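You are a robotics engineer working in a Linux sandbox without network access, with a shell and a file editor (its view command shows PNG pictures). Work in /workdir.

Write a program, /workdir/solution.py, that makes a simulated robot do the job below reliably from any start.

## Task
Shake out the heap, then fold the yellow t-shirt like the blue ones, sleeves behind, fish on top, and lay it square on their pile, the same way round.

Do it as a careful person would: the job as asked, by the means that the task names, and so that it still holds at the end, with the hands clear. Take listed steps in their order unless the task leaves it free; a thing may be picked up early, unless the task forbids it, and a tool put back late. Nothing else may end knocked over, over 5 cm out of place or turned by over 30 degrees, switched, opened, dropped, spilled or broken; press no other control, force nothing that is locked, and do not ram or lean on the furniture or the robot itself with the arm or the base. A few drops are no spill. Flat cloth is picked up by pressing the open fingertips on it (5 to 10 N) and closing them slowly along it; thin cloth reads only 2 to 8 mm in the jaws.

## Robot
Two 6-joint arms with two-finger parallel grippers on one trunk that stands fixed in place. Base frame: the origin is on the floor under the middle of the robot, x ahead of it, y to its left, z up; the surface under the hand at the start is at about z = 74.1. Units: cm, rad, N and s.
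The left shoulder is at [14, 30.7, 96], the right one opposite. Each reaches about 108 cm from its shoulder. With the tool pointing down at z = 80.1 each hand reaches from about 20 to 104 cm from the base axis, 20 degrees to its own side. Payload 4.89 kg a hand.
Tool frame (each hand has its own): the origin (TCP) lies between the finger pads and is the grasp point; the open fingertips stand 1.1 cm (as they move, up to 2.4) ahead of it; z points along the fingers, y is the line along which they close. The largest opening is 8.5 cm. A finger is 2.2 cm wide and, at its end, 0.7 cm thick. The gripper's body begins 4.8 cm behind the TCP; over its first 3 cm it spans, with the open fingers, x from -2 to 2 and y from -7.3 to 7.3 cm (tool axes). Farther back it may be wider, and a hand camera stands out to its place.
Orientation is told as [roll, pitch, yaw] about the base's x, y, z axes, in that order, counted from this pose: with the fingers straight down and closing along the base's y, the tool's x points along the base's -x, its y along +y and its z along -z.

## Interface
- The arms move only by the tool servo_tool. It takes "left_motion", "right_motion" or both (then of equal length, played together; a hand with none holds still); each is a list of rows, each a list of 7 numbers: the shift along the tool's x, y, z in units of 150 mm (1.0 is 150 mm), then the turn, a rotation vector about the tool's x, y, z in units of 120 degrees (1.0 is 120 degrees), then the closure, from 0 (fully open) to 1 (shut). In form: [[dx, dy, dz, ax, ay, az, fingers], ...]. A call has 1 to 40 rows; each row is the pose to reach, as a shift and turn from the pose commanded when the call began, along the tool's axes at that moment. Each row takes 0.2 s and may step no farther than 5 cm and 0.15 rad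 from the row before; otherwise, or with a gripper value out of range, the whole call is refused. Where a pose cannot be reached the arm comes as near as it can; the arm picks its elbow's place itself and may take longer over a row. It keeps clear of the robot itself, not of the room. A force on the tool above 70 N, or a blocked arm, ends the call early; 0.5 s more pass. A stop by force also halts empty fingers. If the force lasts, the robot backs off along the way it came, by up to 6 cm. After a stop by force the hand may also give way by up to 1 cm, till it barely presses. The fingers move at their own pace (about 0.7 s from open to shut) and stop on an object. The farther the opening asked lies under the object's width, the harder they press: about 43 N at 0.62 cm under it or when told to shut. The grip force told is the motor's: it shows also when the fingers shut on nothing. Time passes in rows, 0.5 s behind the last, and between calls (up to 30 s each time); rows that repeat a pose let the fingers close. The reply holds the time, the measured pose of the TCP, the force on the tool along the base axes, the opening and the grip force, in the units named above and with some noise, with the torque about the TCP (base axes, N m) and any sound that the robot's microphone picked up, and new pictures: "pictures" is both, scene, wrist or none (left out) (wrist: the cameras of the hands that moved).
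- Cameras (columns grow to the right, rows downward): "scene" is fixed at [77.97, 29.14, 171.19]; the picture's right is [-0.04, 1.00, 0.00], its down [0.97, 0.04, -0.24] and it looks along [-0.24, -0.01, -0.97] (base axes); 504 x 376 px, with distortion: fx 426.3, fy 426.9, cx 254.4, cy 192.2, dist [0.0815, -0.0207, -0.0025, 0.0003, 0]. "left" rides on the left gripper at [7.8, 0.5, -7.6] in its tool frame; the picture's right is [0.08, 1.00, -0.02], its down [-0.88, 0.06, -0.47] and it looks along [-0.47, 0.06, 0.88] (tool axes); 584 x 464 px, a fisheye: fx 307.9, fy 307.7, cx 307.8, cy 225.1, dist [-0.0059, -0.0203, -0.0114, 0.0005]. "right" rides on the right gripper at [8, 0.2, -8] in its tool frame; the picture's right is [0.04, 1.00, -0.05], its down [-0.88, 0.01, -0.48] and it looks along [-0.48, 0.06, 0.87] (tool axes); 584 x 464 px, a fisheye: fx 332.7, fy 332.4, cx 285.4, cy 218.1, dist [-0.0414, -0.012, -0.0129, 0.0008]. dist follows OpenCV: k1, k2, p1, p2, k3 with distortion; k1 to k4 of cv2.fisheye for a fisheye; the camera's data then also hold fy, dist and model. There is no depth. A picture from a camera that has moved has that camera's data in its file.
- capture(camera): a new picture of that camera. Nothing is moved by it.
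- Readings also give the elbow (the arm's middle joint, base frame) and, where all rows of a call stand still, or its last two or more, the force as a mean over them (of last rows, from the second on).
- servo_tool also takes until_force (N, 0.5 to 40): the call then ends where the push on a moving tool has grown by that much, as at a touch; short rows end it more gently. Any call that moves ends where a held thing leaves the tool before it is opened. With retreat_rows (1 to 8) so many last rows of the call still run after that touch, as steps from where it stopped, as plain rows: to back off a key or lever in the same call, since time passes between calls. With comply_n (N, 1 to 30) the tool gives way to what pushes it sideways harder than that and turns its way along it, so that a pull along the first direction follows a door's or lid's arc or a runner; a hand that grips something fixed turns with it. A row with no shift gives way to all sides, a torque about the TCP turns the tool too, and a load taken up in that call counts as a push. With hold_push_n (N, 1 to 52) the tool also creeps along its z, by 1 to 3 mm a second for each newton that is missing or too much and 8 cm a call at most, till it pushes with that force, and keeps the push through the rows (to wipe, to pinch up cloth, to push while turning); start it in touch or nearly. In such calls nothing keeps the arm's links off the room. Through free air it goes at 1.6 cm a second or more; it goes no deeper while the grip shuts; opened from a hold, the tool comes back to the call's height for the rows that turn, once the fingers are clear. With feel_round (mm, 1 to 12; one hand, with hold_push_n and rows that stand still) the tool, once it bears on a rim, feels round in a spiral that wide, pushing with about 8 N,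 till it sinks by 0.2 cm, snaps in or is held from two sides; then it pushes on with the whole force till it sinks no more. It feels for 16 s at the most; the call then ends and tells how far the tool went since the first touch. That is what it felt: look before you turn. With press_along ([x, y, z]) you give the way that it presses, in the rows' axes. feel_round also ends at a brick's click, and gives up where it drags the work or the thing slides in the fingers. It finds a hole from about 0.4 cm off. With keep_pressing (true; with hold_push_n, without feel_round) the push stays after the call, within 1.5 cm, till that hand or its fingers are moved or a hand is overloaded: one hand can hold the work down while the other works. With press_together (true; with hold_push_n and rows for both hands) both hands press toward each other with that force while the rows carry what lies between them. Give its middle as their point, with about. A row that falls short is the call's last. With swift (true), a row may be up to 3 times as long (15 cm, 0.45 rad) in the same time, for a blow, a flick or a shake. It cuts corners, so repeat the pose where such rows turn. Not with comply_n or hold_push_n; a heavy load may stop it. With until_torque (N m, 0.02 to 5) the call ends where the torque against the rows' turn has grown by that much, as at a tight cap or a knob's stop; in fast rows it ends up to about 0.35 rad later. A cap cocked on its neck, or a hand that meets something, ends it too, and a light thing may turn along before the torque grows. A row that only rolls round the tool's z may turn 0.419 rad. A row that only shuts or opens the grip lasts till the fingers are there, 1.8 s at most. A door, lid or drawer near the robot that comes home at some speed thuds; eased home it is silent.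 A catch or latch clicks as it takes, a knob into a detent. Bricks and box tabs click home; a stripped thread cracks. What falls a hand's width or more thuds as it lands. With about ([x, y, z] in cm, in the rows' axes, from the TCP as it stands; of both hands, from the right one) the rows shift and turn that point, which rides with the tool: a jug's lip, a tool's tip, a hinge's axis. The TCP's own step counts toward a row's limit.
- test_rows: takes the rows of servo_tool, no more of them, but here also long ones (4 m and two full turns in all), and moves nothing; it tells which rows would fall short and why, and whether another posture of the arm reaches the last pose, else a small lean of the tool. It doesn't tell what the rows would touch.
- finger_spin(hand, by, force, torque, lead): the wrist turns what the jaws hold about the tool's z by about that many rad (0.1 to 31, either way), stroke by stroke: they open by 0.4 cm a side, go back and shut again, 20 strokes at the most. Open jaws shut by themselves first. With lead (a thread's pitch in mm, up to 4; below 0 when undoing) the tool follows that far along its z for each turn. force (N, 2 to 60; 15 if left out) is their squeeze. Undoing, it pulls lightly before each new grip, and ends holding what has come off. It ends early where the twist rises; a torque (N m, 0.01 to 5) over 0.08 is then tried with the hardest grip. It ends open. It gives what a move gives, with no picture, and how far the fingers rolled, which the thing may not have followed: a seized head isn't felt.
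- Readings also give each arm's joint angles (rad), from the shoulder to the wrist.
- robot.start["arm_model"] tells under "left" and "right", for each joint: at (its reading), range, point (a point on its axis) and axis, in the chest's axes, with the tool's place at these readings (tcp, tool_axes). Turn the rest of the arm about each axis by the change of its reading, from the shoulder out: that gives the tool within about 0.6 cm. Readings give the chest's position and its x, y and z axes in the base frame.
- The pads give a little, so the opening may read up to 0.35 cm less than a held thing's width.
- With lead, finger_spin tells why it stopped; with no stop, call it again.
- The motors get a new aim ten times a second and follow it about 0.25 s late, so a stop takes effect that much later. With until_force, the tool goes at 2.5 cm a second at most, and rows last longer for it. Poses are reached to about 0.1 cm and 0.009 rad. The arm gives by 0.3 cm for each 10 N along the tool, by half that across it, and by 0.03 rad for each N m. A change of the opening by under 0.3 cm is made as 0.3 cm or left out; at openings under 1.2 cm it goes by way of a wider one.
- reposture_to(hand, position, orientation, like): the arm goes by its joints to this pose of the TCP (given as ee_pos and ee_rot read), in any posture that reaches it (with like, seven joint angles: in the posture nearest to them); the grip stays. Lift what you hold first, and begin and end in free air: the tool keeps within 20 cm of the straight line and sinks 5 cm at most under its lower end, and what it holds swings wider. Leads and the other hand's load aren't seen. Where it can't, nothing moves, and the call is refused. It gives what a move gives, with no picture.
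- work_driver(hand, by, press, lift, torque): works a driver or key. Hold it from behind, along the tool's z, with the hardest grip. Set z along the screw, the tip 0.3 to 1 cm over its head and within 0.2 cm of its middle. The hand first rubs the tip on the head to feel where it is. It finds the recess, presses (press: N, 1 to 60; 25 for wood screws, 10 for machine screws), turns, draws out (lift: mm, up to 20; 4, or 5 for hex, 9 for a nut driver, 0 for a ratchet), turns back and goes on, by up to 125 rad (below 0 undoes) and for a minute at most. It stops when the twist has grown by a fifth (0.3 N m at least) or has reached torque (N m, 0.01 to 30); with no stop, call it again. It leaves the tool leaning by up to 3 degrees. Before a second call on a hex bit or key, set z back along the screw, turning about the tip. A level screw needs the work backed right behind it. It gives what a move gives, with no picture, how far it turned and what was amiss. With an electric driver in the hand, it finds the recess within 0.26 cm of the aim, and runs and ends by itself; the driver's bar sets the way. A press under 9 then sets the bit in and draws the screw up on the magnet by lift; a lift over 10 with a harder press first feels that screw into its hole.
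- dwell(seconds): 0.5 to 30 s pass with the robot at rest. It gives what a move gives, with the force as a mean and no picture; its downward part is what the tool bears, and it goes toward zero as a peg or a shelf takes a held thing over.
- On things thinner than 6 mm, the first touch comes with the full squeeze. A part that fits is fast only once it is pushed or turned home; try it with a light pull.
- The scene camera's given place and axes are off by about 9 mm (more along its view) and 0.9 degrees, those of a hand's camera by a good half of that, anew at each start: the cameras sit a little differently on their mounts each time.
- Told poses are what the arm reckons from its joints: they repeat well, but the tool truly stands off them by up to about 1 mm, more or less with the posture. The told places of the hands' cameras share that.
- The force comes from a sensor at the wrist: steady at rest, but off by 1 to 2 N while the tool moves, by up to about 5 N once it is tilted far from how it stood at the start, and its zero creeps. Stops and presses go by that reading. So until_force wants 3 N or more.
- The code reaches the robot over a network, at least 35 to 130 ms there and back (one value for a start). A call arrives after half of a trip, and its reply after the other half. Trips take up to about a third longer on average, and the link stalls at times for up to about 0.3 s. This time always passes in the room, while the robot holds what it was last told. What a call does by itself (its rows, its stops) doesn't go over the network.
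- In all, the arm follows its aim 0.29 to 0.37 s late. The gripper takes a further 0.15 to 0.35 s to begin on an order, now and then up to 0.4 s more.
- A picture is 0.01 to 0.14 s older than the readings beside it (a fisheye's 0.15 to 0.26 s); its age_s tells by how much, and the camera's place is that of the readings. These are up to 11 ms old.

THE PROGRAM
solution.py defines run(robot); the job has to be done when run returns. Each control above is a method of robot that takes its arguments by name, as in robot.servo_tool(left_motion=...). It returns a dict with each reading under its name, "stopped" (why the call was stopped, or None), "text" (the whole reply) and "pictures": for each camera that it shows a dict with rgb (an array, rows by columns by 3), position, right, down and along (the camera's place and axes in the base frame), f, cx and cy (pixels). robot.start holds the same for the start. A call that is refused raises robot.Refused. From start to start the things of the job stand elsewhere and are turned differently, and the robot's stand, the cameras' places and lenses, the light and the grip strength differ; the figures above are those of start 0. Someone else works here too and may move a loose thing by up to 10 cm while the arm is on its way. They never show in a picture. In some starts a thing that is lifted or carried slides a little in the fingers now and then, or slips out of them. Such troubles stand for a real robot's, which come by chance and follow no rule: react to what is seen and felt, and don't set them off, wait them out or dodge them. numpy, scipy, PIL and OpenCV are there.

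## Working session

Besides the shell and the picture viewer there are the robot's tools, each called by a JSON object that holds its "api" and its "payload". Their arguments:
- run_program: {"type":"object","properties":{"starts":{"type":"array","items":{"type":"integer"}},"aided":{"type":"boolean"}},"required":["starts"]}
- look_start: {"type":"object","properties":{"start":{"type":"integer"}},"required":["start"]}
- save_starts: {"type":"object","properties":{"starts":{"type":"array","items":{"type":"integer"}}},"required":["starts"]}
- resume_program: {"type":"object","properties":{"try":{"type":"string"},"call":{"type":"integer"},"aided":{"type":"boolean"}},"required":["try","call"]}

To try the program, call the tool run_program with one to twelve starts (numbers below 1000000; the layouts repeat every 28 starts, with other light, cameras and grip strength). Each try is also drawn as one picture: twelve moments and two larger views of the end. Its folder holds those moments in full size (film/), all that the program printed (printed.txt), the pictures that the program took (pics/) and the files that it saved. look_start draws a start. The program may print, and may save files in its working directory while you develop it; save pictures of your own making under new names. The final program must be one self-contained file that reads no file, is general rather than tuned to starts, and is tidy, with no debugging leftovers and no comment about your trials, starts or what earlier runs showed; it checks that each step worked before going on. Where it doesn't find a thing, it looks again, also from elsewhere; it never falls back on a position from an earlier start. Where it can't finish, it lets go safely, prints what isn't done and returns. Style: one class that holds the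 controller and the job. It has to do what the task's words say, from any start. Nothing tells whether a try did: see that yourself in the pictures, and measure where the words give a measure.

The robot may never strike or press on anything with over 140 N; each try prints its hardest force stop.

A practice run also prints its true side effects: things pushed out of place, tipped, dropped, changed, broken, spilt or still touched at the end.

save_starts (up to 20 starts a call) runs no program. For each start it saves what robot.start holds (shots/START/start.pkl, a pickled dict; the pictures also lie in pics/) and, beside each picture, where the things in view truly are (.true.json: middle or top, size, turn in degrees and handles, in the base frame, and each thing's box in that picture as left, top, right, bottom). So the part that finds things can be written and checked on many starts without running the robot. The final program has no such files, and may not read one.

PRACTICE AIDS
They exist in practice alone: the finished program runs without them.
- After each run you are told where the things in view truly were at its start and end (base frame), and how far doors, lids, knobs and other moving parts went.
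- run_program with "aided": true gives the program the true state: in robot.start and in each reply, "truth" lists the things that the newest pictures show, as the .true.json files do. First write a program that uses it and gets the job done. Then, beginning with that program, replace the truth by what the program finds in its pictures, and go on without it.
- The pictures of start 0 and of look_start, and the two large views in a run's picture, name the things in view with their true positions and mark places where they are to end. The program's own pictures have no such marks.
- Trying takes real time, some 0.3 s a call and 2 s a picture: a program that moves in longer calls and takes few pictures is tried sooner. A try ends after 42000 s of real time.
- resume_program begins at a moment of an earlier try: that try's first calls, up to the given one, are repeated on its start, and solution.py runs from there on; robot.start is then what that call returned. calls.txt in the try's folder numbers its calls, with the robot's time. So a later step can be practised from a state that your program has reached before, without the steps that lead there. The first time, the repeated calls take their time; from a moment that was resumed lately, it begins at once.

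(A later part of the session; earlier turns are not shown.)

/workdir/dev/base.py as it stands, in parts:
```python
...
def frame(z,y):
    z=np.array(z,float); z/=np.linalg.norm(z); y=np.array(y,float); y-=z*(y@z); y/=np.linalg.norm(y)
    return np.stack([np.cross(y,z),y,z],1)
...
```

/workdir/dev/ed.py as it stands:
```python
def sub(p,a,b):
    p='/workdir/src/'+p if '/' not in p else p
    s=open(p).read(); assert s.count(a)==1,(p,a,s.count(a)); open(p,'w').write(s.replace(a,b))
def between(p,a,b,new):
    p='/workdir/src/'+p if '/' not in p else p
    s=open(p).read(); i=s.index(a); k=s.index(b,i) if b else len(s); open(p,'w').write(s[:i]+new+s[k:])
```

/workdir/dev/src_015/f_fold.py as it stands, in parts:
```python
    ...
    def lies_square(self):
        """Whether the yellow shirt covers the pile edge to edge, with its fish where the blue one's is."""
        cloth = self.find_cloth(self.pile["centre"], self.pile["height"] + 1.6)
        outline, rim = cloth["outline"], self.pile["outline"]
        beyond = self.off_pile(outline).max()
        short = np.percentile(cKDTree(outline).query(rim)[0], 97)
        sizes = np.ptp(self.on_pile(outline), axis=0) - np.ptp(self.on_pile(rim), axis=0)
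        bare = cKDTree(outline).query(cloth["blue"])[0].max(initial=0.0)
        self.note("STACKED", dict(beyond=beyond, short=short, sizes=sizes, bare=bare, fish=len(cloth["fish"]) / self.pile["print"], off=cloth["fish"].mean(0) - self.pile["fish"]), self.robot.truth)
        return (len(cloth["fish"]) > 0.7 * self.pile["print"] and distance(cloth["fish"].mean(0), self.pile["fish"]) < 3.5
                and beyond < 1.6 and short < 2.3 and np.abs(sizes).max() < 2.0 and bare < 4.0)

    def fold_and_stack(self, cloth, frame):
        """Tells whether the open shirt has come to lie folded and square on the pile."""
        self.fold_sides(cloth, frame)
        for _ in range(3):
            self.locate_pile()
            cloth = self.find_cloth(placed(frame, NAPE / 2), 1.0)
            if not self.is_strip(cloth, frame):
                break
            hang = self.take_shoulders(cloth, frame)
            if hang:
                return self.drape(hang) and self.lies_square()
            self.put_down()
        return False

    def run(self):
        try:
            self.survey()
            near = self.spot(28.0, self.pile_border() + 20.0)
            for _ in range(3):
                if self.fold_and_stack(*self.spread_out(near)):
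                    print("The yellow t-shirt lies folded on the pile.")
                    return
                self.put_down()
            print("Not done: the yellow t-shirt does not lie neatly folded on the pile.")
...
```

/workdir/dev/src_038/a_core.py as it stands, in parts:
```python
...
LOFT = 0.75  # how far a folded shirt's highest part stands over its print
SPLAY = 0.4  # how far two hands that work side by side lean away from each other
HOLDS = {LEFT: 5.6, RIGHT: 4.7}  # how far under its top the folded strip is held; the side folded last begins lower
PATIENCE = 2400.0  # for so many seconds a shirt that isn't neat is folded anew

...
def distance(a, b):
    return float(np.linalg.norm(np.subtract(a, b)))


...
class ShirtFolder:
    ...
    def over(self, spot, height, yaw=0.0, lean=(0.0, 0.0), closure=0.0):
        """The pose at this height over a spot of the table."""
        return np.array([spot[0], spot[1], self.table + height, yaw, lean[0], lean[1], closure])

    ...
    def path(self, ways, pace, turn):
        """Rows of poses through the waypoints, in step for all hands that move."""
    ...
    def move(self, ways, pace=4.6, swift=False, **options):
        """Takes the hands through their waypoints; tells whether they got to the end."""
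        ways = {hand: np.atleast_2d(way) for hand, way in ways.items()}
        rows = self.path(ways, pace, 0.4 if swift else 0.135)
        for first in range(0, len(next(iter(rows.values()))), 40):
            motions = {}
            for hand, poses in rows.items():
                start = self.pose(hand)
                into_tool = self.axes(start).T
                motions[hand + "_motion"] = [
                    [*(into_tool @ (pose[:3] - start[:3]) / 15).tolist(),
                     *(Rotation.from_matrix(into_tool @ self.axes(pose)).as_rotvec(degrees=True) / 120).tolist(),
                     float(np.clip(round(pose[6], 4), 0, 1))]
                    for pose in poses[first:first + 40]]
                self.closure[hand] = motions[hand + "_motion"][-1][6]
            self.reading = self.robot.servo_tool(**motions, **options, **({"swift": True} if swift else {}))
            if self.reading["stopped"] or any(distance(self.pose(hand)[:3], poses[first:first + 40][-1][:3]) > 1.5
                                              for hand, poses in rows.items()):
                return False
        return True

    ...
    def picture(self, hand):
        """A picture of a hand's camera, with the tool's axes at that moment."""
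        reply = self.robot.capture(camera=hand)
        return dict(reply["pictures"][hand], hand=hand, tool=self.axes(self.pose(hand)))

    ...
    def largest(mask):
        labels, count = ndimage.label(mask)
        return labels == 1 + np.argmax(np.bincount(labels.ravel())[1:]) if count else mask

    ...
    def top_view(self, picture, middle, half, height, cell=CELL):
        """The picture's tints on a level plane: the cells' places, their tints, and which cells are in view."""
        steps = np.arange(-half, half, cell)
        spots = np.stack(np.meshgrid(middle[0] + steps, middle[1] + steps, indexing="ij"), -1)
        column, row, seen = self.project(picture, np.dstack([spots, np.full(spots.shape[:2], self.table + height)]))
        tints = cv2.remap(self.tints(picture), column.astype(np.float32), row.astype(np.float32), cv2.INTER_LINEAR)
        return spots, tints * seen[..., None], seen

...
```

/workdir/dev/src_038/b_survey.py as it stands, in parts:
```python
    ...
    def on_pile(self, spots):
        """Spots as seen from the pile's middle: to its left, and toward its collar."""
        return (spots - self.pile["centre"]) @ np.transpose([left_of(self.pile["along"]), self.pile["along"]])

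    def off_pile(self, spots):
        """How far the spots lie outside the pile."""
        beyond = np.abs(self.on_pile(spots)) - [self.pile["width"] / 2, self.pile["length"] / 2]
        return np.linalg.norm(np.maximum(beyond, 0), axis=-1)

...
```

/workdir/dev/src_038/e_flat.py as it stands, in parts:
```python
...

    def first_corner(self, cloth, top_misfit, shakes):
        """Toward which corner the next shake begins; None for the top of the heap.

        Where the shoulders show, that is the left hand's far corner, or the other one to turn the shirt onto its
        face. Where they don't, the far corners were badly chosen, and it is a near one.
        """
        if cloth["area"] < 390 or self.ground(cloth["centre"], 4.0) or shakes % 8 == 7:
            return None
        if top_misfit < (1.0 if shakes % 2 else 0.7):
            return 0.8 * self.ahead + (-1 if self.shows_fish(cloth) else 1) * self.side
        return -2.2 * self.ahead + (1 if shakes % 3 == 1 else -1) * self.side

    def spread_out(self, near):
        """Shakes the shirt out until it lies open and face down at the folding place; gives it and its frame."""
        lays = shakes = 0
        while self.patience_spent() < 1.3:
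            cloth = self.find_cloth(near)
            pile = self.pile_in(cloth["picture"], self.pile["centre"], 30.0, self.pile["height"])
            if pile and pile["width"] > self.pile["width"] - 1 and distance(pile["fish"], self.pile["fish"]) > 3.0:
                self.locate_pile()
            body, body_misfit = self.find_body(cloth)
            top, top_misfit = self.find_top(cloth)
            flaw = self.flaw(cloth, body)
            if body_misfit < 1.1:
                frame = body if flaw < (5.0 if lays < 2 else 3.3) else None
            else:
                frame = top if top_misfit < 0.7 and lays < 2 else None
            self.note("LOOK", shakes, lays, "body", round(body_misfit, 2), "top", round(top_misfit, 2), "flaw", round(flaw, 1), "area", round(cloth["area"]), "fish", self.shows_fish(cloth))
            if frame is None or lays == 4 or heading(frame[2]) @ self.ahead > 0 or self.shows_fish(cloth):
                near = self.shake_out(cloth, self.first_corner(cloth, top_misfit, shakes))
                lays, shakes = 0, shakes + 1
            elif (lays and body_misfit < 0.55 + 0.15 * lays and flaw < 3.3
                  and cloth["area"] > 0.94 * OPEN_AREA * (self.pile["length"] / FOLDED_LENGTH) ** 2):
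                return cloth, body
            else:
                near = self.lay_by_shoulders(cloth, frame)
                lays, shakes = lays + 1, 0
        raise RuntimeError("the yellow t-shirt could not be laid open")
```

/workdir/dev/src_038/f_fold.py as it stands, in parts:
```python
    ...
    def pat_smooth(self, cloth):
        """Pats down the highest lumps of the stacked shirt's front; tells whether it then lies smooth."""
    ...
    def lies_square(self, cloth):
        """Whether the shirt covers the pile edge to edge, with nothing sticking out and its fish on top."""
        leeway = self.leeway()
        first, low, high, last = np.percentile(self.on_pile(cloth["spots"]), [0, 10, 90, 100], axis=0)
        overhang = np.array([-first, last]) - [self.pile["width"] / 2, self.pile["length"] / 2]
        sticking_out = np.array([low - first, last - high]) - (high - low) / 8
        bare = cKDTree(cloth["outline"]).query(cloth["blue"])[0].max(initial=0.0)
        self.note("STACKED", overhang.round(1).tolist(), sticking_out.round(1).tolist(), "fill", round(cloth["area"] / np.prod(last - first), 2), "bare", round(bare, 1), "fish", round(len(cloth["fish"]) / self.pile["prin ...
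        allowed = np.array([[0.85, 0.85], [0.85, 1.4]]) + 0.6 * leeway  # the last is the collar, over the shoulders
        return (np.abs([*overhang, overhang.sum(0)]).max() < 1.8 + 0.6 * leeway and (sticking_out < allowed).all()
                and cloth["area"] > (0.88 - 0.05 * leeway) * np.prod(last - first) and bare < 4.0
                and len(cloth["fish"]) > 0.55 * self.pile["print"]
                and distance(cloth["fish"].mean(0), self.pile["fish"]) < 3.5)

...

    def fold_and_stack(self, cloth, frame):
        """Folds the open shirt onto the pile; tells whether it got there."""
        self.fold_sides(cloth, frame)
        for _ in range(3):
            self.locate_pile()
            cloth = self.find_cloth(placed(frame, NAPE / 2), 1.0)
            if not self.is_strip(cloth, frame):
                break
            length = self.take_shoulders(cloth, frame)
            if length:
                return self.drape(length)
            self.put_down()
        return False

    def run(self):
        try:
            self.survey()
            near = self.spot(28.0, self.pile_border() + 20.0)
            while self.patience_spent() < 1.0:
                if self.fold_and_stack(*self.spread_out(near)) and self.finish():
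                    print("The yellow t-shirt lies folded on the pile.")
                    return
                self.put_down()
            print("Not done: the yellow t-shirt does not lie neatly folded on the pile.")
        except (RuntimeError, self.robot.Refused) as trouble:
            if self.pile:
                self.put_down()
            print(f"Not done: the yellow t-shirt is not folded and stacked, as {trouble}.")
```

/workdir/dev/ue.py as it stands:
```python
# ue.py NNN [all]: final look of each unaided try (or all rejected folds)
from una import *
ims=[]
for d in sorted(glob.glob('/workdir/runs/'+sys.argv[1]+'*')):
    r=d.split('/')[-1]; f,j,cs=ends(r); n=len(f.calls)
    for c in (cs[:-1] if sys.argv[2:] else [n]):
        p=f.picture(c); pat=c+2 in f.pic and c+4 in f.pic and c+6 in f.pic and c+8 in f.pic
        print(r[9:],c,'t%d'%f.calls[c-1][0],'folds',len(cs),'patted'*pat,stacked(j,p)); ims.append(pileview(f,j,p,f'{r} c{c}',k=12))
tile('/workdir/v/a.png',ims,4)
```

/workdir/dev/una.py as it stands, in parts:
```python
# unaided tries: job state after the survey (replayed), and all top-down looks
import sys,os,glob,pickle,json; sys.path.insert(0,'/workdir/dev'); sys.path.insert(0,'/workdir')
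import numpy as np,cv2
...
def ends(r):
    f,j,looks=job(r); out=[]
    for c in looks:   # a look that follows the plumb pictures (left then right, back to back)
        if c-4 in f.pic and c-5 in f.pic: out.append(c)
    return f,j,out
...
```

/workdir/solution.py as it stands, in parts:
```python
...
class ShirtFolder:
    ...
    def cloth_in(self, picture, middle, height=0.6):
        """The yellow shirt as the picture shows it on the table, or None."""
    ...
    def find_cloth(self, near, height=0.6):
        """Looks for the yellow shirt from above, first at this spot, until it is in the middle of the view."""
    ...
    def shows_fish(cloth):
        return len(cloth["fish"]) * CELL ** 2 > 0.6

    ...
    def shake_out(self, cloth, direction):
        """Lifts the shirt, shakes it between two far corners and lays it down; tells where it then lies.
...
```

View /workdir/v/a.png

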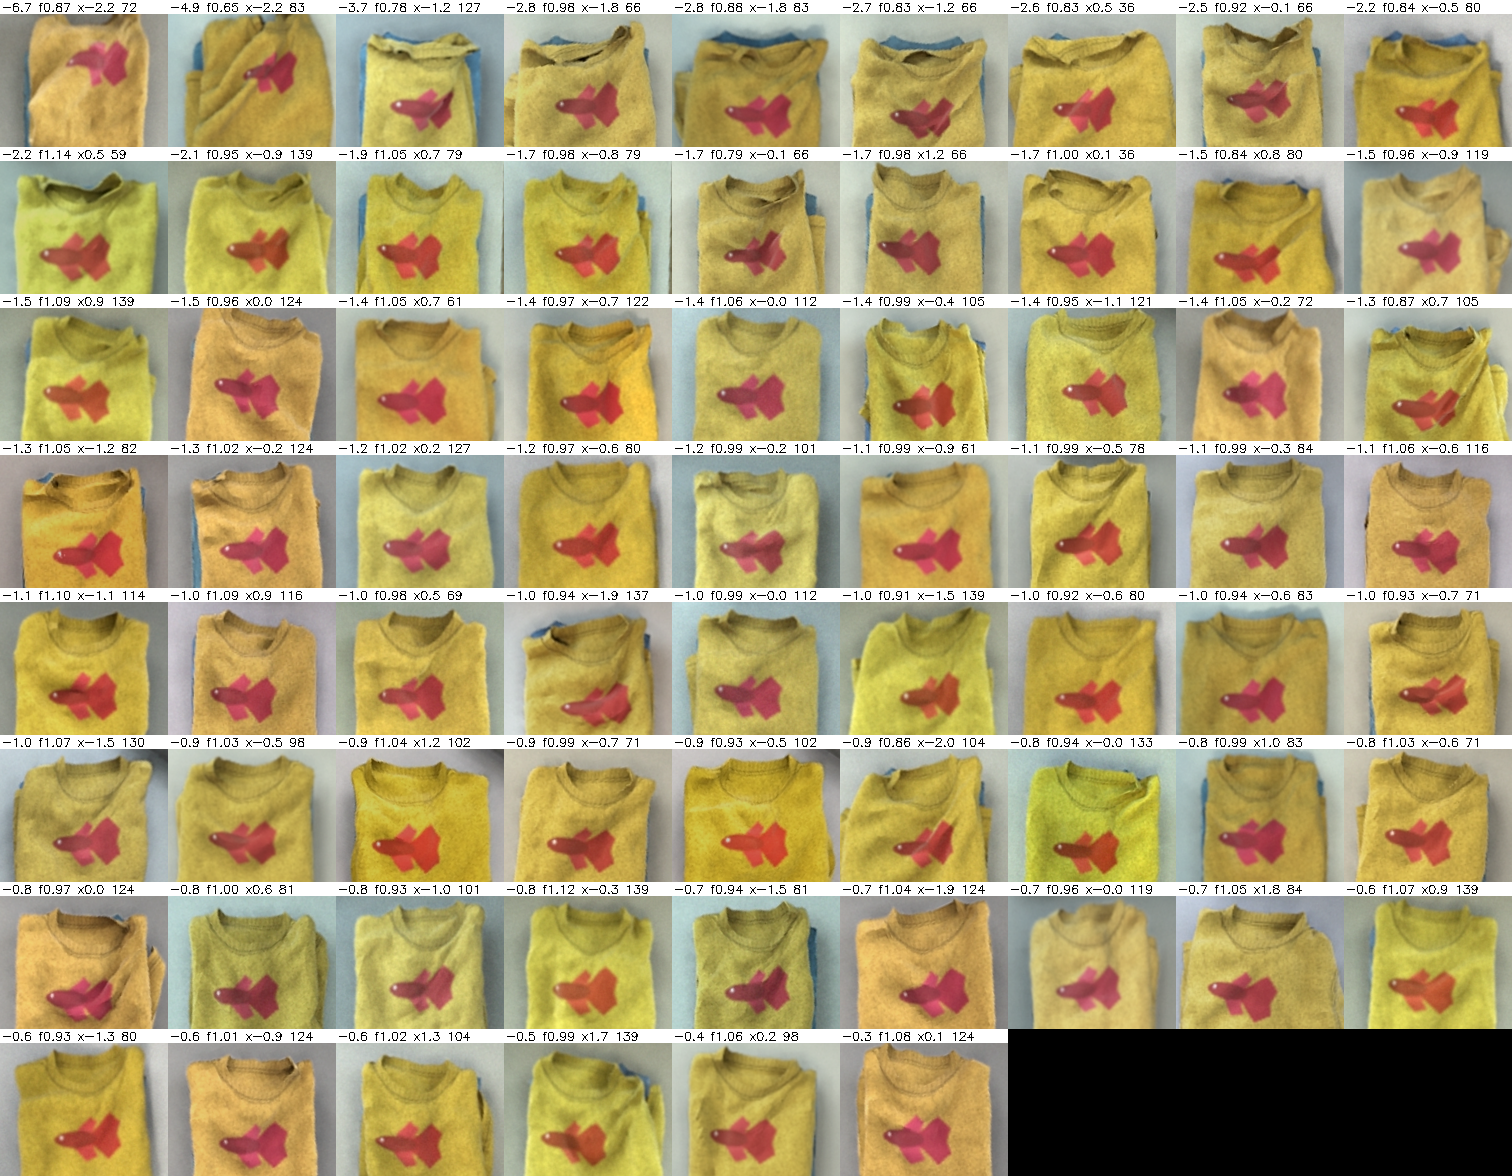

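```bash
cd /workdir; cat > /tmp/e.py <<'EOF'
import sys; sys.path.insert(0,'/workdir/dev')
from ed import *
sub('a_core.py','PATIENCE = 2400.0','PATIENCE = 3000.0')
sub('a_core.py','''SPLAY = 0.4 ''','''STACKED = 1.6  # how far the edge of a freshly stacked shirt stands over the pile
SPLAY = 0.4 ''')
sub('a_core.py','''            if self.reading["stopped"] or any(''','''            if self.reading["stopped"] and "until_force" not in options:
                print(f"A move was cut short: {self.reading['stopped']}")
            if self.reading["stopped"] or any(''')
sub('f_fold.py','''edge to edge, with nothing sticking out and its fish on top."""''','''edge to edge, with nothing sticking out."""''')
between('f_fold.py',''' and bare < 4.0
''','    def fold_and_stack(',''' and bare < 4.0)

    def shows_front(self, cloth):
        """Whether the stacked shirt shows its whole fish where the blue one had it, and a flat collar beyond."""
        def chest(outline, fish):
            across, along = (self.on_pile(outline) - self.on_pile(fish)).T
            return along[(np.abs(across) < 6.0) & (along > 0)].mean()

        pile, leeway = self.pile, self.leeway()
        spots, tints, _ = self.top_view(cloth["picture"], pile["centre"], 16.0, pile["height"] + STACKED)
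        inside = self.off_pile(spots) == 0
        red = spots[self.largest(inside & (tints[..., 0] > np.median(tints[inside, 0]) + 0.3))]
        return (len(red) > (0.86 - 0.2 * leeway) * pile["print"] and distance(red.mean(0), pile["fish"]) < 3.5
                and chest(pile["outline"], pile["fish"]) - chest(cloth["outline"], red.mean(0)) < 1.85 + 0.8 * leeway)

    def finish(self):
        """Checks the stacked shirt, smooths it and checks it again; tells whether it is neat."""
        def if_neat():
            seen = self.find_cloth(self.pile["centre"], self.pile["height"] + STACKED)
            return seen if self.lies_square(seen) and self.shows_front(seen) else None

        cloth = if_neat()
        return bool(cloth and self.pat_smooth(cloth) and if_neat())

''')
sub('f_fold.py','except (RuntimeError, self.robot.Refused)','except (RuntimeError, ValueError, self.robot.Refused)')
sub('e_flat.py','def first_corner(self, cloth, top_misfit, shakes):','def first_corner(self, cloth, top_misfit, shakes, turn_over):')
sub('e_flat.py','''or the other one to turn the shirt onto its
        face. Where they don't, the far''','''or the other one to turn the shirt over.
        Where they don't, the far''')
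sub('e_flat.py','(-1 if self.shows_fish(cloth) else 1)','(-1 if turn_over else 1)')
sub('e_flat.py','''gives it and its frame."""
        lays = shakes = 0
''','''gives it and its frame.

        A shirt that will not lie flat is turned over now and then, so that its other two corners are pulled out too.
        """
        lays = shakes = failures = 0
''')
sub('e_flat.py','''                near = self.shake_out(cloth, self.first_corner(cloth, top_misfit, shakes))
''','''                failures += lays > 0
                turn_over = self.shows_fish(cloth) or (lays > 0 and failures % 2 == 0)
                near = self.shake_out(cloth, self.first_corner(cloth, top_misfit, shakes, turn_over))
''')
EOF
python3 /tmp/e.py; python3 - <<'EOF'
import re
p='/workdir/src/b_survey.py'; s=open(p).read(); open(p,'w').write(s.rstrip('\n')+'\n')
EOF
dev/final.sh; grep -n -B3 "# -------" solution.py | grep -c . ; cat > dev/t26.py <<'EOF'
from una import *
for d in sorted(glob.glob('/workdir/runs/028*')+glob.glob('/workdir/runs/038*')):
    r=d.split('/')[-1]; f,j,cs=ends(r); o=[]; j.reading=f.start
    for c in cs+[len(f.calls)]*(r[:3]=='038'):
        cl=j.cloth_in(f.picture(c),j.pile['centre'],j.pile['height']+1.6); o.append('%d:%d%d'%(c,j.lies_square(cl),j.shows_front(cl)))
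    print(r,*o)
EOF
python3 dev/t26.py; sed -n 1,32p solution.py
```

```text
1216 solution.py
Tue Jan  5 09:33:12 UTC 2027
39
028_start59 210:10
028_start61 186:01 367:11
028_start66 141:01 317:00 473:00
028_start69 155:11
028_start71 262:01
028_start72 168:00 335:01
028_start78 120:11
028_start79 364:01 508:11
028_start80 258:00 530:01 758:11
028_start81
028_start82 415:11
028_start83 334:00 464:11
038_start112 172:01 290:11 310:11
038_start114 158:11 178:11
038_start116 126:01 214:01 234:11
038_start119 410:01 564:01 584:11
038_start121 131:11 151:11
038_start122 190:11 210:11
038_start124 113:01 241:01 367:01 453:01 633:01 801:11 821:01
038_start127 129:10 223:11 243:11
038_start130 140:11 160:11
038_start133 158:11 178:11
038_start137 347:01 367:11
038_start139 172:01 296:01 494:01 704:00 833:01 1140:01 1160:11
"""Shakes out the yellow t-shirt, folds it like the blue ones and lays it on their pile.

Lengths are in cm and angles in rad, in the base frame. A hand's pose is the vector
[x, y, z, yaw, lean_x, lean_y, closure]: the fingers point down, turned by yaw, and are then tipped
toward the lean vector by its length.
"""
import cv2
import numpy as np
from scipy import ndimage, optimize
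from scipy.spatial import cKDTree
from scipy.spatial.transform import Rotation

LEFT, RIGHT = HANDS = ("left", "right")
SIDE = {LEFT: 1, RIGHT: -1}
UP = np.array([0.0, 0.0, 1.0])
FINGERS_DOWN = np.diag([-1.0, 1.0, -1.0])
FULL_GAP = 8.5
WRIST_TURN = 2.95  # how far a hand can turn either way from the plane of its arm
LOOKING_SWERVES = {LEFT: (-1.7, -1.25, -0.8), RIGHT: (0.5, 0.0, -0.5)}  # sides from which to see a hanging shirt
CELL = 0.2  # side of a cell of the maps of the table
YELLOW = np.array([0.16, 0.6, -0.25])  # the tints of yellow cloth, until those of the shirt have been seen
LOFT = 0.75  # how far a folded shirt's highest part stands over its print
STACKED = 1.6  # how far the edge of a freshly stacked shirt stands over the pile
SPLAY = 0.4  # how far two hands that work side by side lean away from each other
HOLDS = {LEFT: 5.6, RIGHT: 4.7}  # how far under its top the folded strip is held; the side folded last begins lower
PATIENCE = 3000.0  # for so many seconds a shirt that isn't neat is folded anew

# One half of a t-shirt's outline, from the nape to the hem: across from its middle, and up from its hem.
# It is that of a shirt that folds to FOLDED_LENGTH, and is scaled to what is seen.
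NAPE, COLLAR, SHOULDER, SLEEVE_TIP, CUFF, ARMPIT, HEM_CORNER, HEM = HALF_SHIRT = np.array(
    [[0.0, 41.3], [5.4, 42.5], [13.8, 39.0], [23.8, 32.0], [19.1, 24.8], [15.5, 25.4], [15.7, 0.0], [0.0, 0.0]])
FOLDED_LENGTH = 22.2
```

```bash
cd /workdir; cp solution.py dev/solution_039.py; rm -rf dev/src_039; cp -r src dev/src_039; python3 dev/t20.py 0 15; diff dev/solution_038.py solution.py | grep -c '^[<>]'
```

```text
0 True []
15 True []
55
```

{"api": "run_program", "payload": {"starts": [113,115,118,120,123,125,126,129,131,132,136,167]}}

```text
start 113: the program ran to its end; ended at 358 s after 167 calls; force stops 0; side effects: none; picture: runs/040_start113/film.png
truly, at the start (base frame, cm): yellow t-shirt middle [70.8, 39.5, 75.8], its own corners (two of the hem, then the upper outer ends) [[70.2, 34.2, 73.4], [68.3, 39.6, 73.3], [69.4, 47.6, 73.2], [78.0, 31.9, 73.2]], the middle of its top edge [70.6, 43.3, 76.4], 21% lying open; folded blue t-shirt middle [58.2, 0.9, 76.2], turned -101.0 degrees; folded blue t-shirt middle [59.2, 0.6, 74.1], turned -104.0 degrees
truly, at the end (base frame, cm): yellow t-shirt middle [57.6, 0.7, 78.5], its own corners (two of the hem, then the upper outer ends) [[65.0, -2.1, 77.5], [64.3, -4.6, 78.0], [60.8, 3.8, 78.8], [59.5, -3.0, 78.2]], the middle of its top edge [68.9, -1.2, 77.4], 28% lying open; folded blue t-shirt middle [58.2, 0.9, 76.2], turned -101.0 degrees; folded blue t-shirt middle [59.2, 0.6, 74.1], turned -104.0 degrees
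The yellow t-shirt lies folded on the pile.

start 115: the program ran to its end; ended at 321 s after 151 calls; force stops 0; side effects: none; picture: runs/040_start115/film.png
truly, at the start (base frame, cm): yellow t-shirt middle [69.4, 39.6, 76.4], its own corners (two of the hem, then the upper outer ends) [[68.0, 45.5, 73.4], [69.7, 40.3, 73.4], [69.1, 35.5, 73.3], [62.9, 46.1, 73.3]], the middle of its top edge [70.2, 32.4, 74.3], 21% lying open; folded blue t-shirt middle [63.0, 10.6, 76.3], turned -108.0 degrees; folded blue t-shirt middle [63.9, 11.2, 74.2], turned -111.0 degrees
truly, at the end (base frame, cm): yellow t-shirt middle [62.7, 10.9, 78.8], its own corners (two of the hem, then the upper outer ends) [[72.3, 7.5, 78.0], [69.2, 6.2, 77.9], [67.1, 13.3, 79.7], [64.5, 12.7, 78.4]], the middle of its top edge [73.2, 7.4, 79.2], 26% lying open; folded blue t-shirt middle [63.0, 10.6, 76.3], turned -108.0 degrees; folded blue t-shirt middle [63.9, 11.2, 74.2], turned -111.0 degrees
truly, parts that move: second window handle turns from 0 (shut) to 90 (open) degrees: 0 at the start, 0 to 0 on the way, 0 at the end
The yellow t-shirt lies folded on the pile.

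start 118: the program ran to its end; ended at 1435 s after 658 calls; force stops 0; side effects: none; picture: runs/040_start118/film.png
truly, at the start (base frame, cm): yellow t-shirt middle [74.4, 38.0, 77.9], its own corners (two of the hem, then the upper outer ends) [[79.9, 43.7, 74.9], [74.0, 39.2, 79.3], [75.5, 50.0, 75.2], [78.1, 30.8, 75.3]], the middle of its top edge [66.0, 43.8, 75.0], 19% lying open; folded blue t-shirt middle [63.9, 3.6, 77.9], turned -105.0 degrees; folded blue t-shirt middle [64.8, 3.3, 75.8], turned -107.0 degrees
truly, at the end (base frame, cm): yellow t-shirt middle [62.4, 3.8, 80.2], its own corners (two of the hem, then the upper outer ends) [[70.3, 3.1, 79.5], [67.8, -2.7, 80.0], [67.3, 6.4, 81.1], [64.6, 2.3, 79.8]], the middle of its top edge [73.9, 2.2, 79.1], 30% lying open; folded blue t-shirt middle [63.9, 3.6, 77.9], turned -105.0 degrees; folded blue t-shirt middle [64.8, 3.3, 75.8], turned -107.0 degrees
A move was cut short: stopped in row 4 (left hand): the held thing left the tool; the commanded pose is now the measured one
The yellow t-shirt lies folded on the pile.

start 120: the program ran to its end; ended at 589 s after 272 calls; force stops 0; side effects: none; picture: runs/040_start120/film.png
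truly, at the start (base frame, cm): yellow t-shirt middle [73.2, 27.6, 76.6], its own corners (two of the hem, then the upper outer ends) [[81.7, 25.0, 73.8], [76.2, 26.7, 73.7], [73.5, 37.0, 73.7], [81.1, 19.4, 74.2]], the middle of its top edge [65.5, 28.8, 73.7], 20% lying open; folded blue t-shirt middle [67.0, -2.4, 76.7], turned -76.0 degrees; folded blue t-shirt middle [68.0, -1.3, 74.6], turned -79.0 degrees
truly, at the end (base frame, cm): yellow t-shirt middle [66.5, -2.1, 79.0], its own corners (two of the hem, then the upper outer ends) [[73.4, 0.5, 78.1], [75.3, -1.0, 78.4], [68.4, 1.5, 79.1], [70.5, -1.4, 79.0]], the middle of its top edge [78.0, -0.5, 77.9], 28% lying open; folded blue t-shirt middle [67.1, -2.4, 76.7], turned -76.0 degrees; folded blue t-shirt middle [68.0, -1.3, 74.6], turned -79.0 degrees
The yellow t-shirt lies folded on the pile.

start 123: the program ran to its end; ended at 306 s after 151 calls; force stops 0; side effects: none; picture: runs/040_start123/film.png
truly, at the start (base frame, cm): yellow t-shirt middle [66.0, 38.8, 77.6], its own corners (two of the hem, then the upper outer ends) [[65.7, 34.9, 74.4], [63.7, 40.3, 74.4], [63.5, 48.4, 74.3], [72.0, 35.8, 74.3]], the middle of its top edge [65.4, 42.5, 79.6], 18% lying open; folded blue t-shirt middle [67.6, 5.8, 77.3], turned -111.0 degrees
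truly, at the end (base frame, cm): yellow t-shirt middle [67.0, 6.0, 79.6], its own corners (two of the hem, then the upper outer ends) [[75.8, 2.5, 79.3], [72.6, -0.9, 79.1], [70.8, 7.5, 79.8], [69.0, 1.7, 79.1]], the middle of its top edge [77.6, 2.4, 78.8], 27% lying open; folded blue t-shirt middle [67.6, 5.8, 77.3], turned -111.0 degrees; folded blue t-shirt middle [68.4, 6.3, 75.2], turned -114.0 degrees
The yellow t-shirt lies folded on the pile.

start 125: the program ran to its end; ended at 565 s after 264 calls; force stops 0; side effects: none; picture: runs/040_start125/film.png
truly, at the start (base frame, cm): yellow t-shirt middle [81.2, 30.9, 76.9], its own corners (two of the hem, then the upper outer ends) [[79.8, 27.3, 73.6], [79.4, 33.1, 73.7], [81.5, 40.9, 73.6], [86.1, 26.4, 73.6]], the middle of its top edge [81.7, 34.7, 78.8], 18% lying open; folded blue t-shirt middle [67.5, -4.3, 76.6], turned -121.0 degrees; folded blue t-shirt middle [68.5, -4.0, 74.5], turned -123.0 degrees
truly, at the end (base frame, cm): yellow t-shirt middle [67.2, -3.8, 79.1], its own corners (two of the hem, then the upper outer ends) [[75.9, -6.8, 79.2], [74.0, -10.8, 78.5], [70.9, -1.4, 79.2], [69.1, -5.4, 78.1]], the middle of its top edge [76.5, -10.4, 78.6], 27% lying open; folded blue t-shirt middle [67.5, -4.3, 76.6], turned -121.0 degrees; folded blue t-shirt middle [68.5, -4.0, 74.5], turned -123.0 degrees
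A move was cut short: stopped in row 9 (left hand): the held thing left the tool; the commanded pose is now the measured one
The yellow t-shirt lies folded on the pile.

start 126: the program ran to its end; ended at 846 s after 377 calls; force stops 0; side effects: none; picture: runs/040_start126/film.png
truly, at the start (base frame, cm): yellow t-shirt middle [64.2, 46.2, 77.9], its own corners (two of the hem, then the upper outer ends) [[69.6, 52.2, 75.0], [63.8, 42.4, 76.2], [59.6, 49.9, 75.3], [62.5, 42.7, 75.3]], the middle of its top edge [55.3, 43.7, 75.0], 17% lying open; folded blue t-shirt middle [59.1, 7.5, 78.0], turned -92.0 degrees; folded blue t-shirt middle [60.1, 7.3, 75.8], turned -94.0 degrees
truly, at the end (base frame, cm): yellow t-shirt middle [58.9, 7.9, 80.4], its own corners (two of the hem, then the upper outer ends) [[68.0, 9.0, 79.5], [69.1, 7.3, 79.7], [60.2, 11.3, 80.3], [60.9, 4.3, 80.0]], the middle of its top edge [69.0, 6.8, 80.4], 26% lying open; folded blue t-shirt middle [59.1, 7.6, 78.0], turned -92.0 degrees; folded blue t-shirt middle [60.1, 7.3, 75.8], turned -94.0 degrees
truly, parts that move: second window handle turns from 0 (shut) to 90 (open) degrees: 0 at the start, 0 to 0 on the way, 0 at the end
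A move was cut short: stopped in row 6 (left hand): the held thing left the tool; the commanded pose is now the measured one
The yellow t-shirt lies folded on the pile.

start 129: the program ran to its end; ended at 630 s after 296 calls; force stops 0; side effects: none; picture: runs/040_start129/film.png
truly, at the start (base frame, cm): yellow t-shirt middle [65.5, 36.6, 78.2], its own corners (two of the hem, then the upper outer ends) [[65.2, 41.0, 75.1], [65.6, 35.0, 75.1], [62.7, 27.2, 75.1], [62.0, 46.5, 75.1]], the middle of its top edge [65.8, 31.2, 79.3], 18% lying open; folded blue t-shirt middle [71.4, -1.1, 78.1], turned -109.0 degrees; folded blue t-shirt middle [72.2, -0.6, 76.0], turned -112.0 degrees
truly, at the end (base frame, cm): yellow t-shirt middle [70.2, -0.7, 80.4], its own corners (two of the hem, then the upper outer ends) [[78.3, -1.5, 80.1], [76.2, -5.8, 79.9], [73.9, 1.7, 80.5], [72.0, -3.7, 80.0]], the middle of its top edge [81.9, -4.5, 79.4], 28% lying open; folded blue t-shirt middle [71.4, -1.1, 78.1], turned -109.0 degrees; folded blue t-shirt middle [72.2, -0.6, 76.0], turned -112.0 degrees
truly, parts that move: second window handle turns from 0 (shut) to 90 (open) degrees: 0 at the start, 0 to 0 on the way, 0 at the end
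The yellow t-shirt lies folded on the pile.

start 131: the program ran to its end; ended at 441 s after 194 calls; force stops 0; side effects: none; picture: runs/040_start131/film.png
truly, at the start (base frame, cm): yellow t-shirt middle [73.1, 38.0, 76.5], its own corners (two of the hem, then the upper outer ends) [[77.8, 42.6, 74.3], [80.3, 36.6, 74.3], [77.6, 27.8, 75.2], [72.2, 41.1, 74.3]], the middle of its top edge [70.0, 30.7, 75.5], 24% lying open; folded blue t-shirt middle [59.6, 9.1, 77.3], turned -98.0 degrees; folded blue t-shirt middle [60.7, 9.4, 75.2], turned -100.0 degrees
truly, at the end (base frame, cm): yellow t-shirt middle [58.9, 9.6, 79.6], its own corners (two of the hem, then the upper outer ends) [[65.5, 8.2, 78.6], [65.5, 6.2, 78.7], [61.9, 12.8, 79.8], [61.1, 7.0, 79.2]], the middle of its top edge [69.8, 6.7, 78.5], 27% lying open; folded blue t-shirt middle [59.6, 9.1, 77.3], turned -98.0 degrees; folded blue t-shirt middle [60.7, 9.4, 75.2], turned -100.0 degrees
The yellow t-shirt lies folded on the pile.

start 132: the program ran to its end; ended at 1781 s after 778 calls; force stops 0; side effects: none; picture: runs/040_start132/film.png
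truly, at the start (base frame, cm): yellow t-shirt middle [65.7, 43.0, 77.1], its own corners (two of the hem, then the upper outer ends) [[59.5, 43.0, 74.3], [64.9, 44.0, 75.9], [73.1, 37.4, 74.2], [60.4, 51.4, 74.7]], the middle of its top edge [76.6, 43.3, 74.3], 22% lying open; folded blue t-shirt middle [62.6, 12.9, 77.2], turned -109.0 degrees; folded blue t-shirt middle [63.5, 13.3, 75.1], turned -111.0 degrees
truly, at the end (base frame, cm): yellow t-shirt middle [62.1, 12.9, 79.4], its own corners (two of the hem, then the upper outer ends) [[69.3, 12.8, 78.4], [68.0, 7.4, 78.8], [66.9, 15.4, 80.2], [63.4, 10.9, 79.1]], the middle of its top edge [73.5, 9.5, 78.3], 29% lying open; folded blue t-shirt middle [62.6, 12.9, 77.2], turned -109.0 degrees; folded blue t-shirt middle [63.5, 13.3, 75.1], turned -111.0 degrees
truly, parts that move: second window handle turns from 0 (shut) to 90 (open) degrees: 0 at the start, 0 to 0 on the way, 0 at the end
The yellow t-shirt lies folded on the pile.

start 136: the program ran to its end; ended at 931 s after 422 calls; force stops 0; side effects: none; picture: runs/040_start136/film.png
truly, at the start (base frame, cm): yellow t-shirt middle [69.3, 42.7, 77.8], its own corners (two of the hem, then the upper outer ends) [[67.4, 44.1, 74.4], [68.8, 38.7, 74.4], [77.0, 41.5, 77.2], [61.9, 42.0, 74.3]], the middle of its top edge [71.1, 38.2, 75.9], 16% lying open; folded blue t-shirt middle [60.7, 5.6, 77.3], turned -96.0 degrees; folded blue t-shirt middle [61.7, 5.4, 75.2], turned -98.0 degrees
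truly, at the end (base frame, cm): yellow t-shirt middle [59.6, 5.5, 79.6], its own corners (two of the hem, then the upper outer ends) [[66.9, 6.6, 78.6], [67.2, 3.3, 78.7], [63.4, 8.6, 80.5], [63.4, 1.4, 79.8]], the middle of its top edge [70.9, 4.2, 78.5], 28% lying open; folded blue t-shirt middle [60.7, 5.6, 77.3], turned -96.0 degrees; folded blue t-shirt middle [61.7, 5.4, 75.2], turned -98.0 degrees
truly, parts that move: second window handle turns from 0 (shut) to 90 (open) degrees: 0 at the start, 0 to 0 on the way, 0 at the end
The yellow t-shirt lies folded on the pile.

start 167: the program ran to its end; ended at 1703 s after 759 calls; force stops 0; side effects: none; picture: runs/040_start167/film.png
truly, at the start (base frame, cm): yellow t-shirt middle [58.8, 43.1, 77.9], its own corners (two of the hem, then the upper outer ends) [[52.5, 42.4, 74.8], [63.7, 44.1, 74.8], [67.1, 41.3, 74.8], [60.2, 46.1, 75.4]], the middle of its top edge [66.7, 46.0, 77.4], 17% lying open; folded blue t-shirt middle [58.9, 13.4, 77.8], turned -111.0 degrees; folded blue t-shirt middle [59.6, 13.8, 75.7], turned -113.0 degrees
truly, at the end (base frame, cm): yellow t-shirt middle [58.1, 13.6, 80.2], its own corners (two of the hem, then the upper outer ends) [[66.7, 11.7, 79.9], [65.7, 7.0, 79.7], [60.5, 14.2, 80.3], [60.2, 8.4, 80.1]], the middle of its top edge [68.3, 10.3, 79.0], 28% lying open; folded blue t-shirt middle [58.9, 13.4, 77.8], turned -111.0 degrees; folded blue t-shirt middle [59.6, 13.8, 75.7], turned -113.0 degrees
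truly, parts that move: second window handle turns from 0 (shut) to 90 (open) degrees: 0 at the start, 0 to 0 on the way, 0 at the end
A move was cut short: stopped in row 4 (left hand): the arm was blocked (arm near the other arm); the commanded pose is now the measured one
The yellow t-shirt lies folded on the pile.
```

{"api": "save_starts", "payload": {"starts": [113,115,118,120,123,125,126,129,131,132,136,167]}}

```text
shots/113: start.pkl, pics/000_scene.true.json, pics/000_right.true.json, pics/000_left.true.json
shots/115: start.pkl, pics/000_scene.true.json, pics/000_right.true.json, pics/000_left.true.json
shots/118: start.pkl, pics/000_scene.true.json, pics/000_right.true.json, pics/000_left.true.json
shots/120: start.pkl, pics/000_scene.true.json, pics/000_right.true.json, pics/000_left.true.json
shots/123: start.pkl, pics/000_scene.true.json, pics/000_right.true.json, pics/000_left.true.json
shots/125: start.pkl, pics/000_scene.true.json, pics/000_right.true.json, pics/000_left.true.json
shots/126: start.pkl, pics/000_scene.true.json, pics/000_right.true.json, pics/000_left.true.json
shots/129: start.pkl, pics/000_scene.true.json, pics/000_right.true.json, pics/000_left.true.json
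shots/131: start.pkl, pics/000_scene.true.json, pics/000_right.true.json, pics/000_left.true.json
shots/132: start.pkl, pics/000_scene.true.json, pics/000_right.true.json, pics/000_left.true.json
shots/136: start.pkl, pics/000_scene.true.json, pics/000_right.true.json, pics/000_left.true.json
shots/167: start.pkl, pics/000_scene.true.json, pics/000_right.true.json, pics/000_left.true.json
```

```bash
cd /workdir; python3 dev/ue.py 040
```

```text
113 167 t358 folds 1  over [[0.8, -0.0], [-0.2, 0.7]] stick [[0.58, 0.38], [0.23, 1.01]] fill 0.910 fish 0.91 [1.7 0.4]
115 151 t320 folds 1  over [[0.3, -0.1], [-0.1, 0.1]] stick [[0.77, 0.42], [0.32, 0.55]] fill 0.911 fish 0.88 [0.6 0.4]
118 658 t1435 folds 3  over [[1.2, 1.0], [0.6, 0.4]] stick [[0.57, 0.47], [0.54, 1.39]] fill 0.891 fish 0.97 [ 1.4 -1.2]
120 272 t588 folds 2  over [[0.0, 0.2], [0.1, 1.1]] stick [[0.79, 0.44], [0.49, 1.36]] fill 0.877 fish 0.79 [1.5 1.3]
123 151 t306 folds 1  over [[-0.2, 0.2], [-0.0, 0.1]] stick [[0.28, 0.47], [0.33, 1.04]] fill 0.916 fish 0.30 [0.3 0.2]
125 264 t565 folds 2  over [[0.2, 0.0], [-0.1, 0.4]] stick [[0.4, 0.35], [0.48, 0.58]] fill 0.922 fish 0.85 [ 0.5 -0.2]
126 377 t845 folds 2  over [[0.2, -0.7], [0.0, 0.3]] stick [[0.45, 0.2], [0.25, 1.2]] fill 0.919 fish 0.93 [0.6 0.1]
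129 296 t630 folds 2  over [[-0.1, 0.8], [-0.4, 0.3]] stick [[0.49, 0.22], [0.3, 0.79]] fill 0.926 fish 0.79 [ 1.4 -0. ]
131 194 t441 folds 1  over [[-0.5, -0.2], [0.1, 0.3]] stick [[0.39, 0.15], [0.57, 0.79]] fill 0.911 fish 0.91 [1.8 0.7]
132 778 t1781 folds 5  over [[0.9, -0.2], [0.6, 0.8]] stick [[0.75, 0.3], [0.88, 0.93]] fill 0.878 fish 0.44 [ 1.6 -1.2]
136 422 t930 folds 3  over [[0.4, 0.8], [-0.4, 0.0]] stick [[0.47, 0.35], [0.2, 0.87]] fill 0.919 fish 0.79 [1.  0.2]
167 759 t1703 folds 1  over [[0.9, -0.1], [0.2, 0.1]] stick [[0.64, 0.43], [0.22, 1.04]] fill 0.907 fish 0.99 [1.1 1. ]
```

View /workdir/v/a.png

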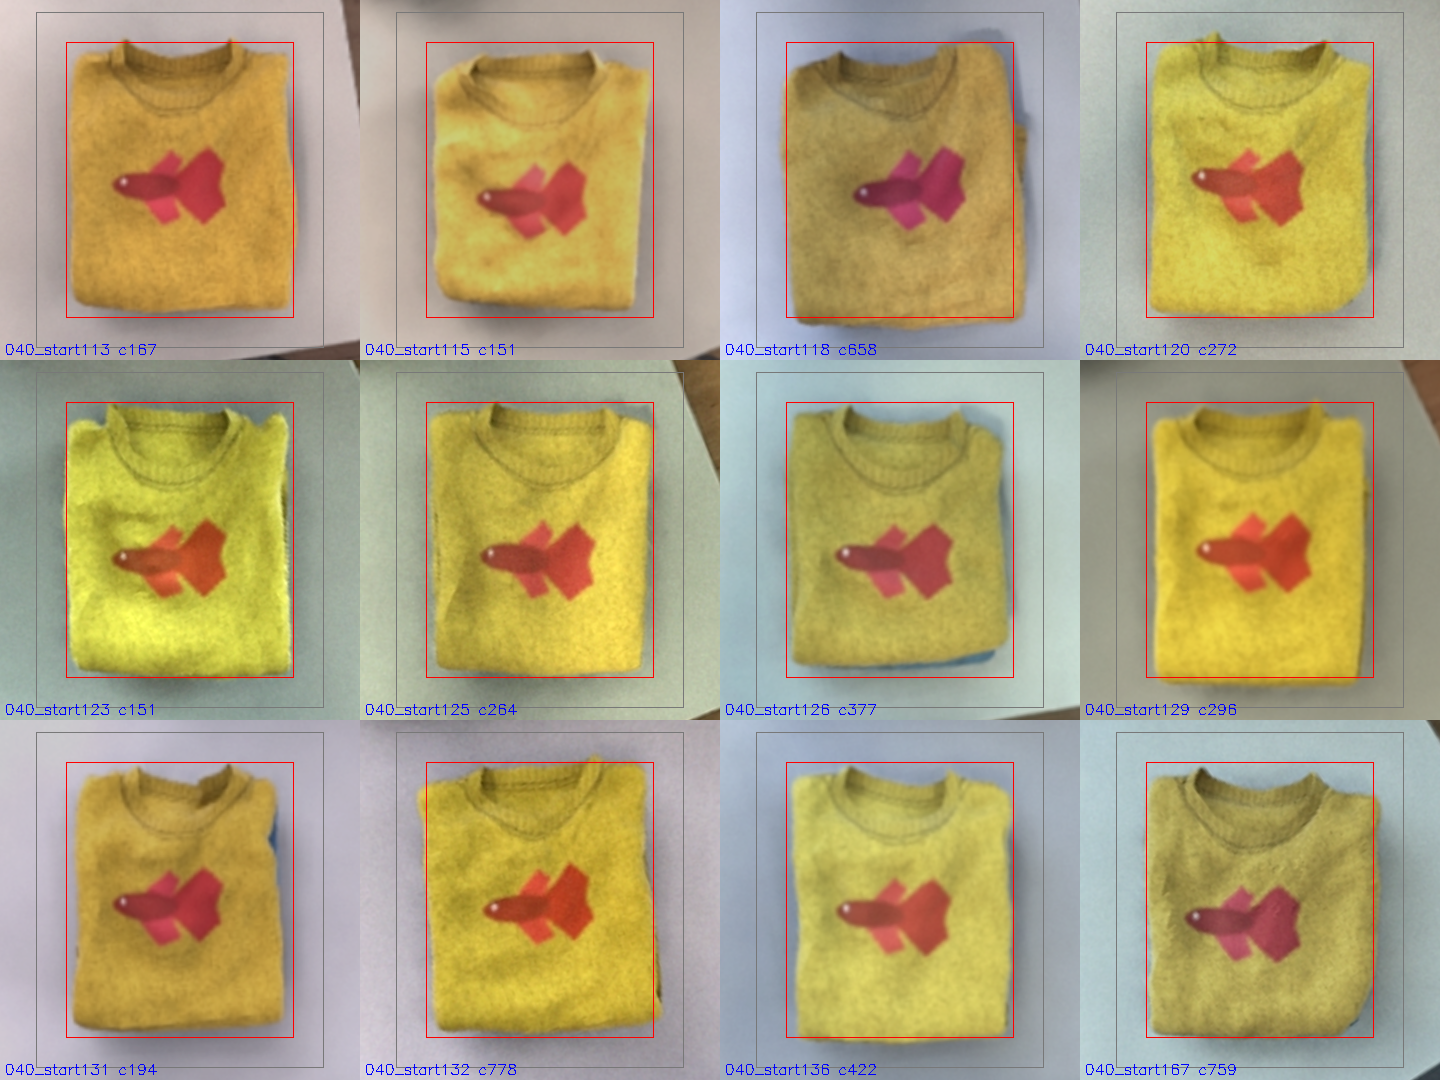

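```bash
cd /workdir; cp v/a.png v/ends040.png; python3 dev/una.py 040_start167
```

```text
22.21440766198544 18.35205393723252 [81.2661631  40.71128969  2.64159265  1.00064899] [-0.255 -0.039  0.444 -0.003 -0.012  0.001] need 1317.7087059270896
```

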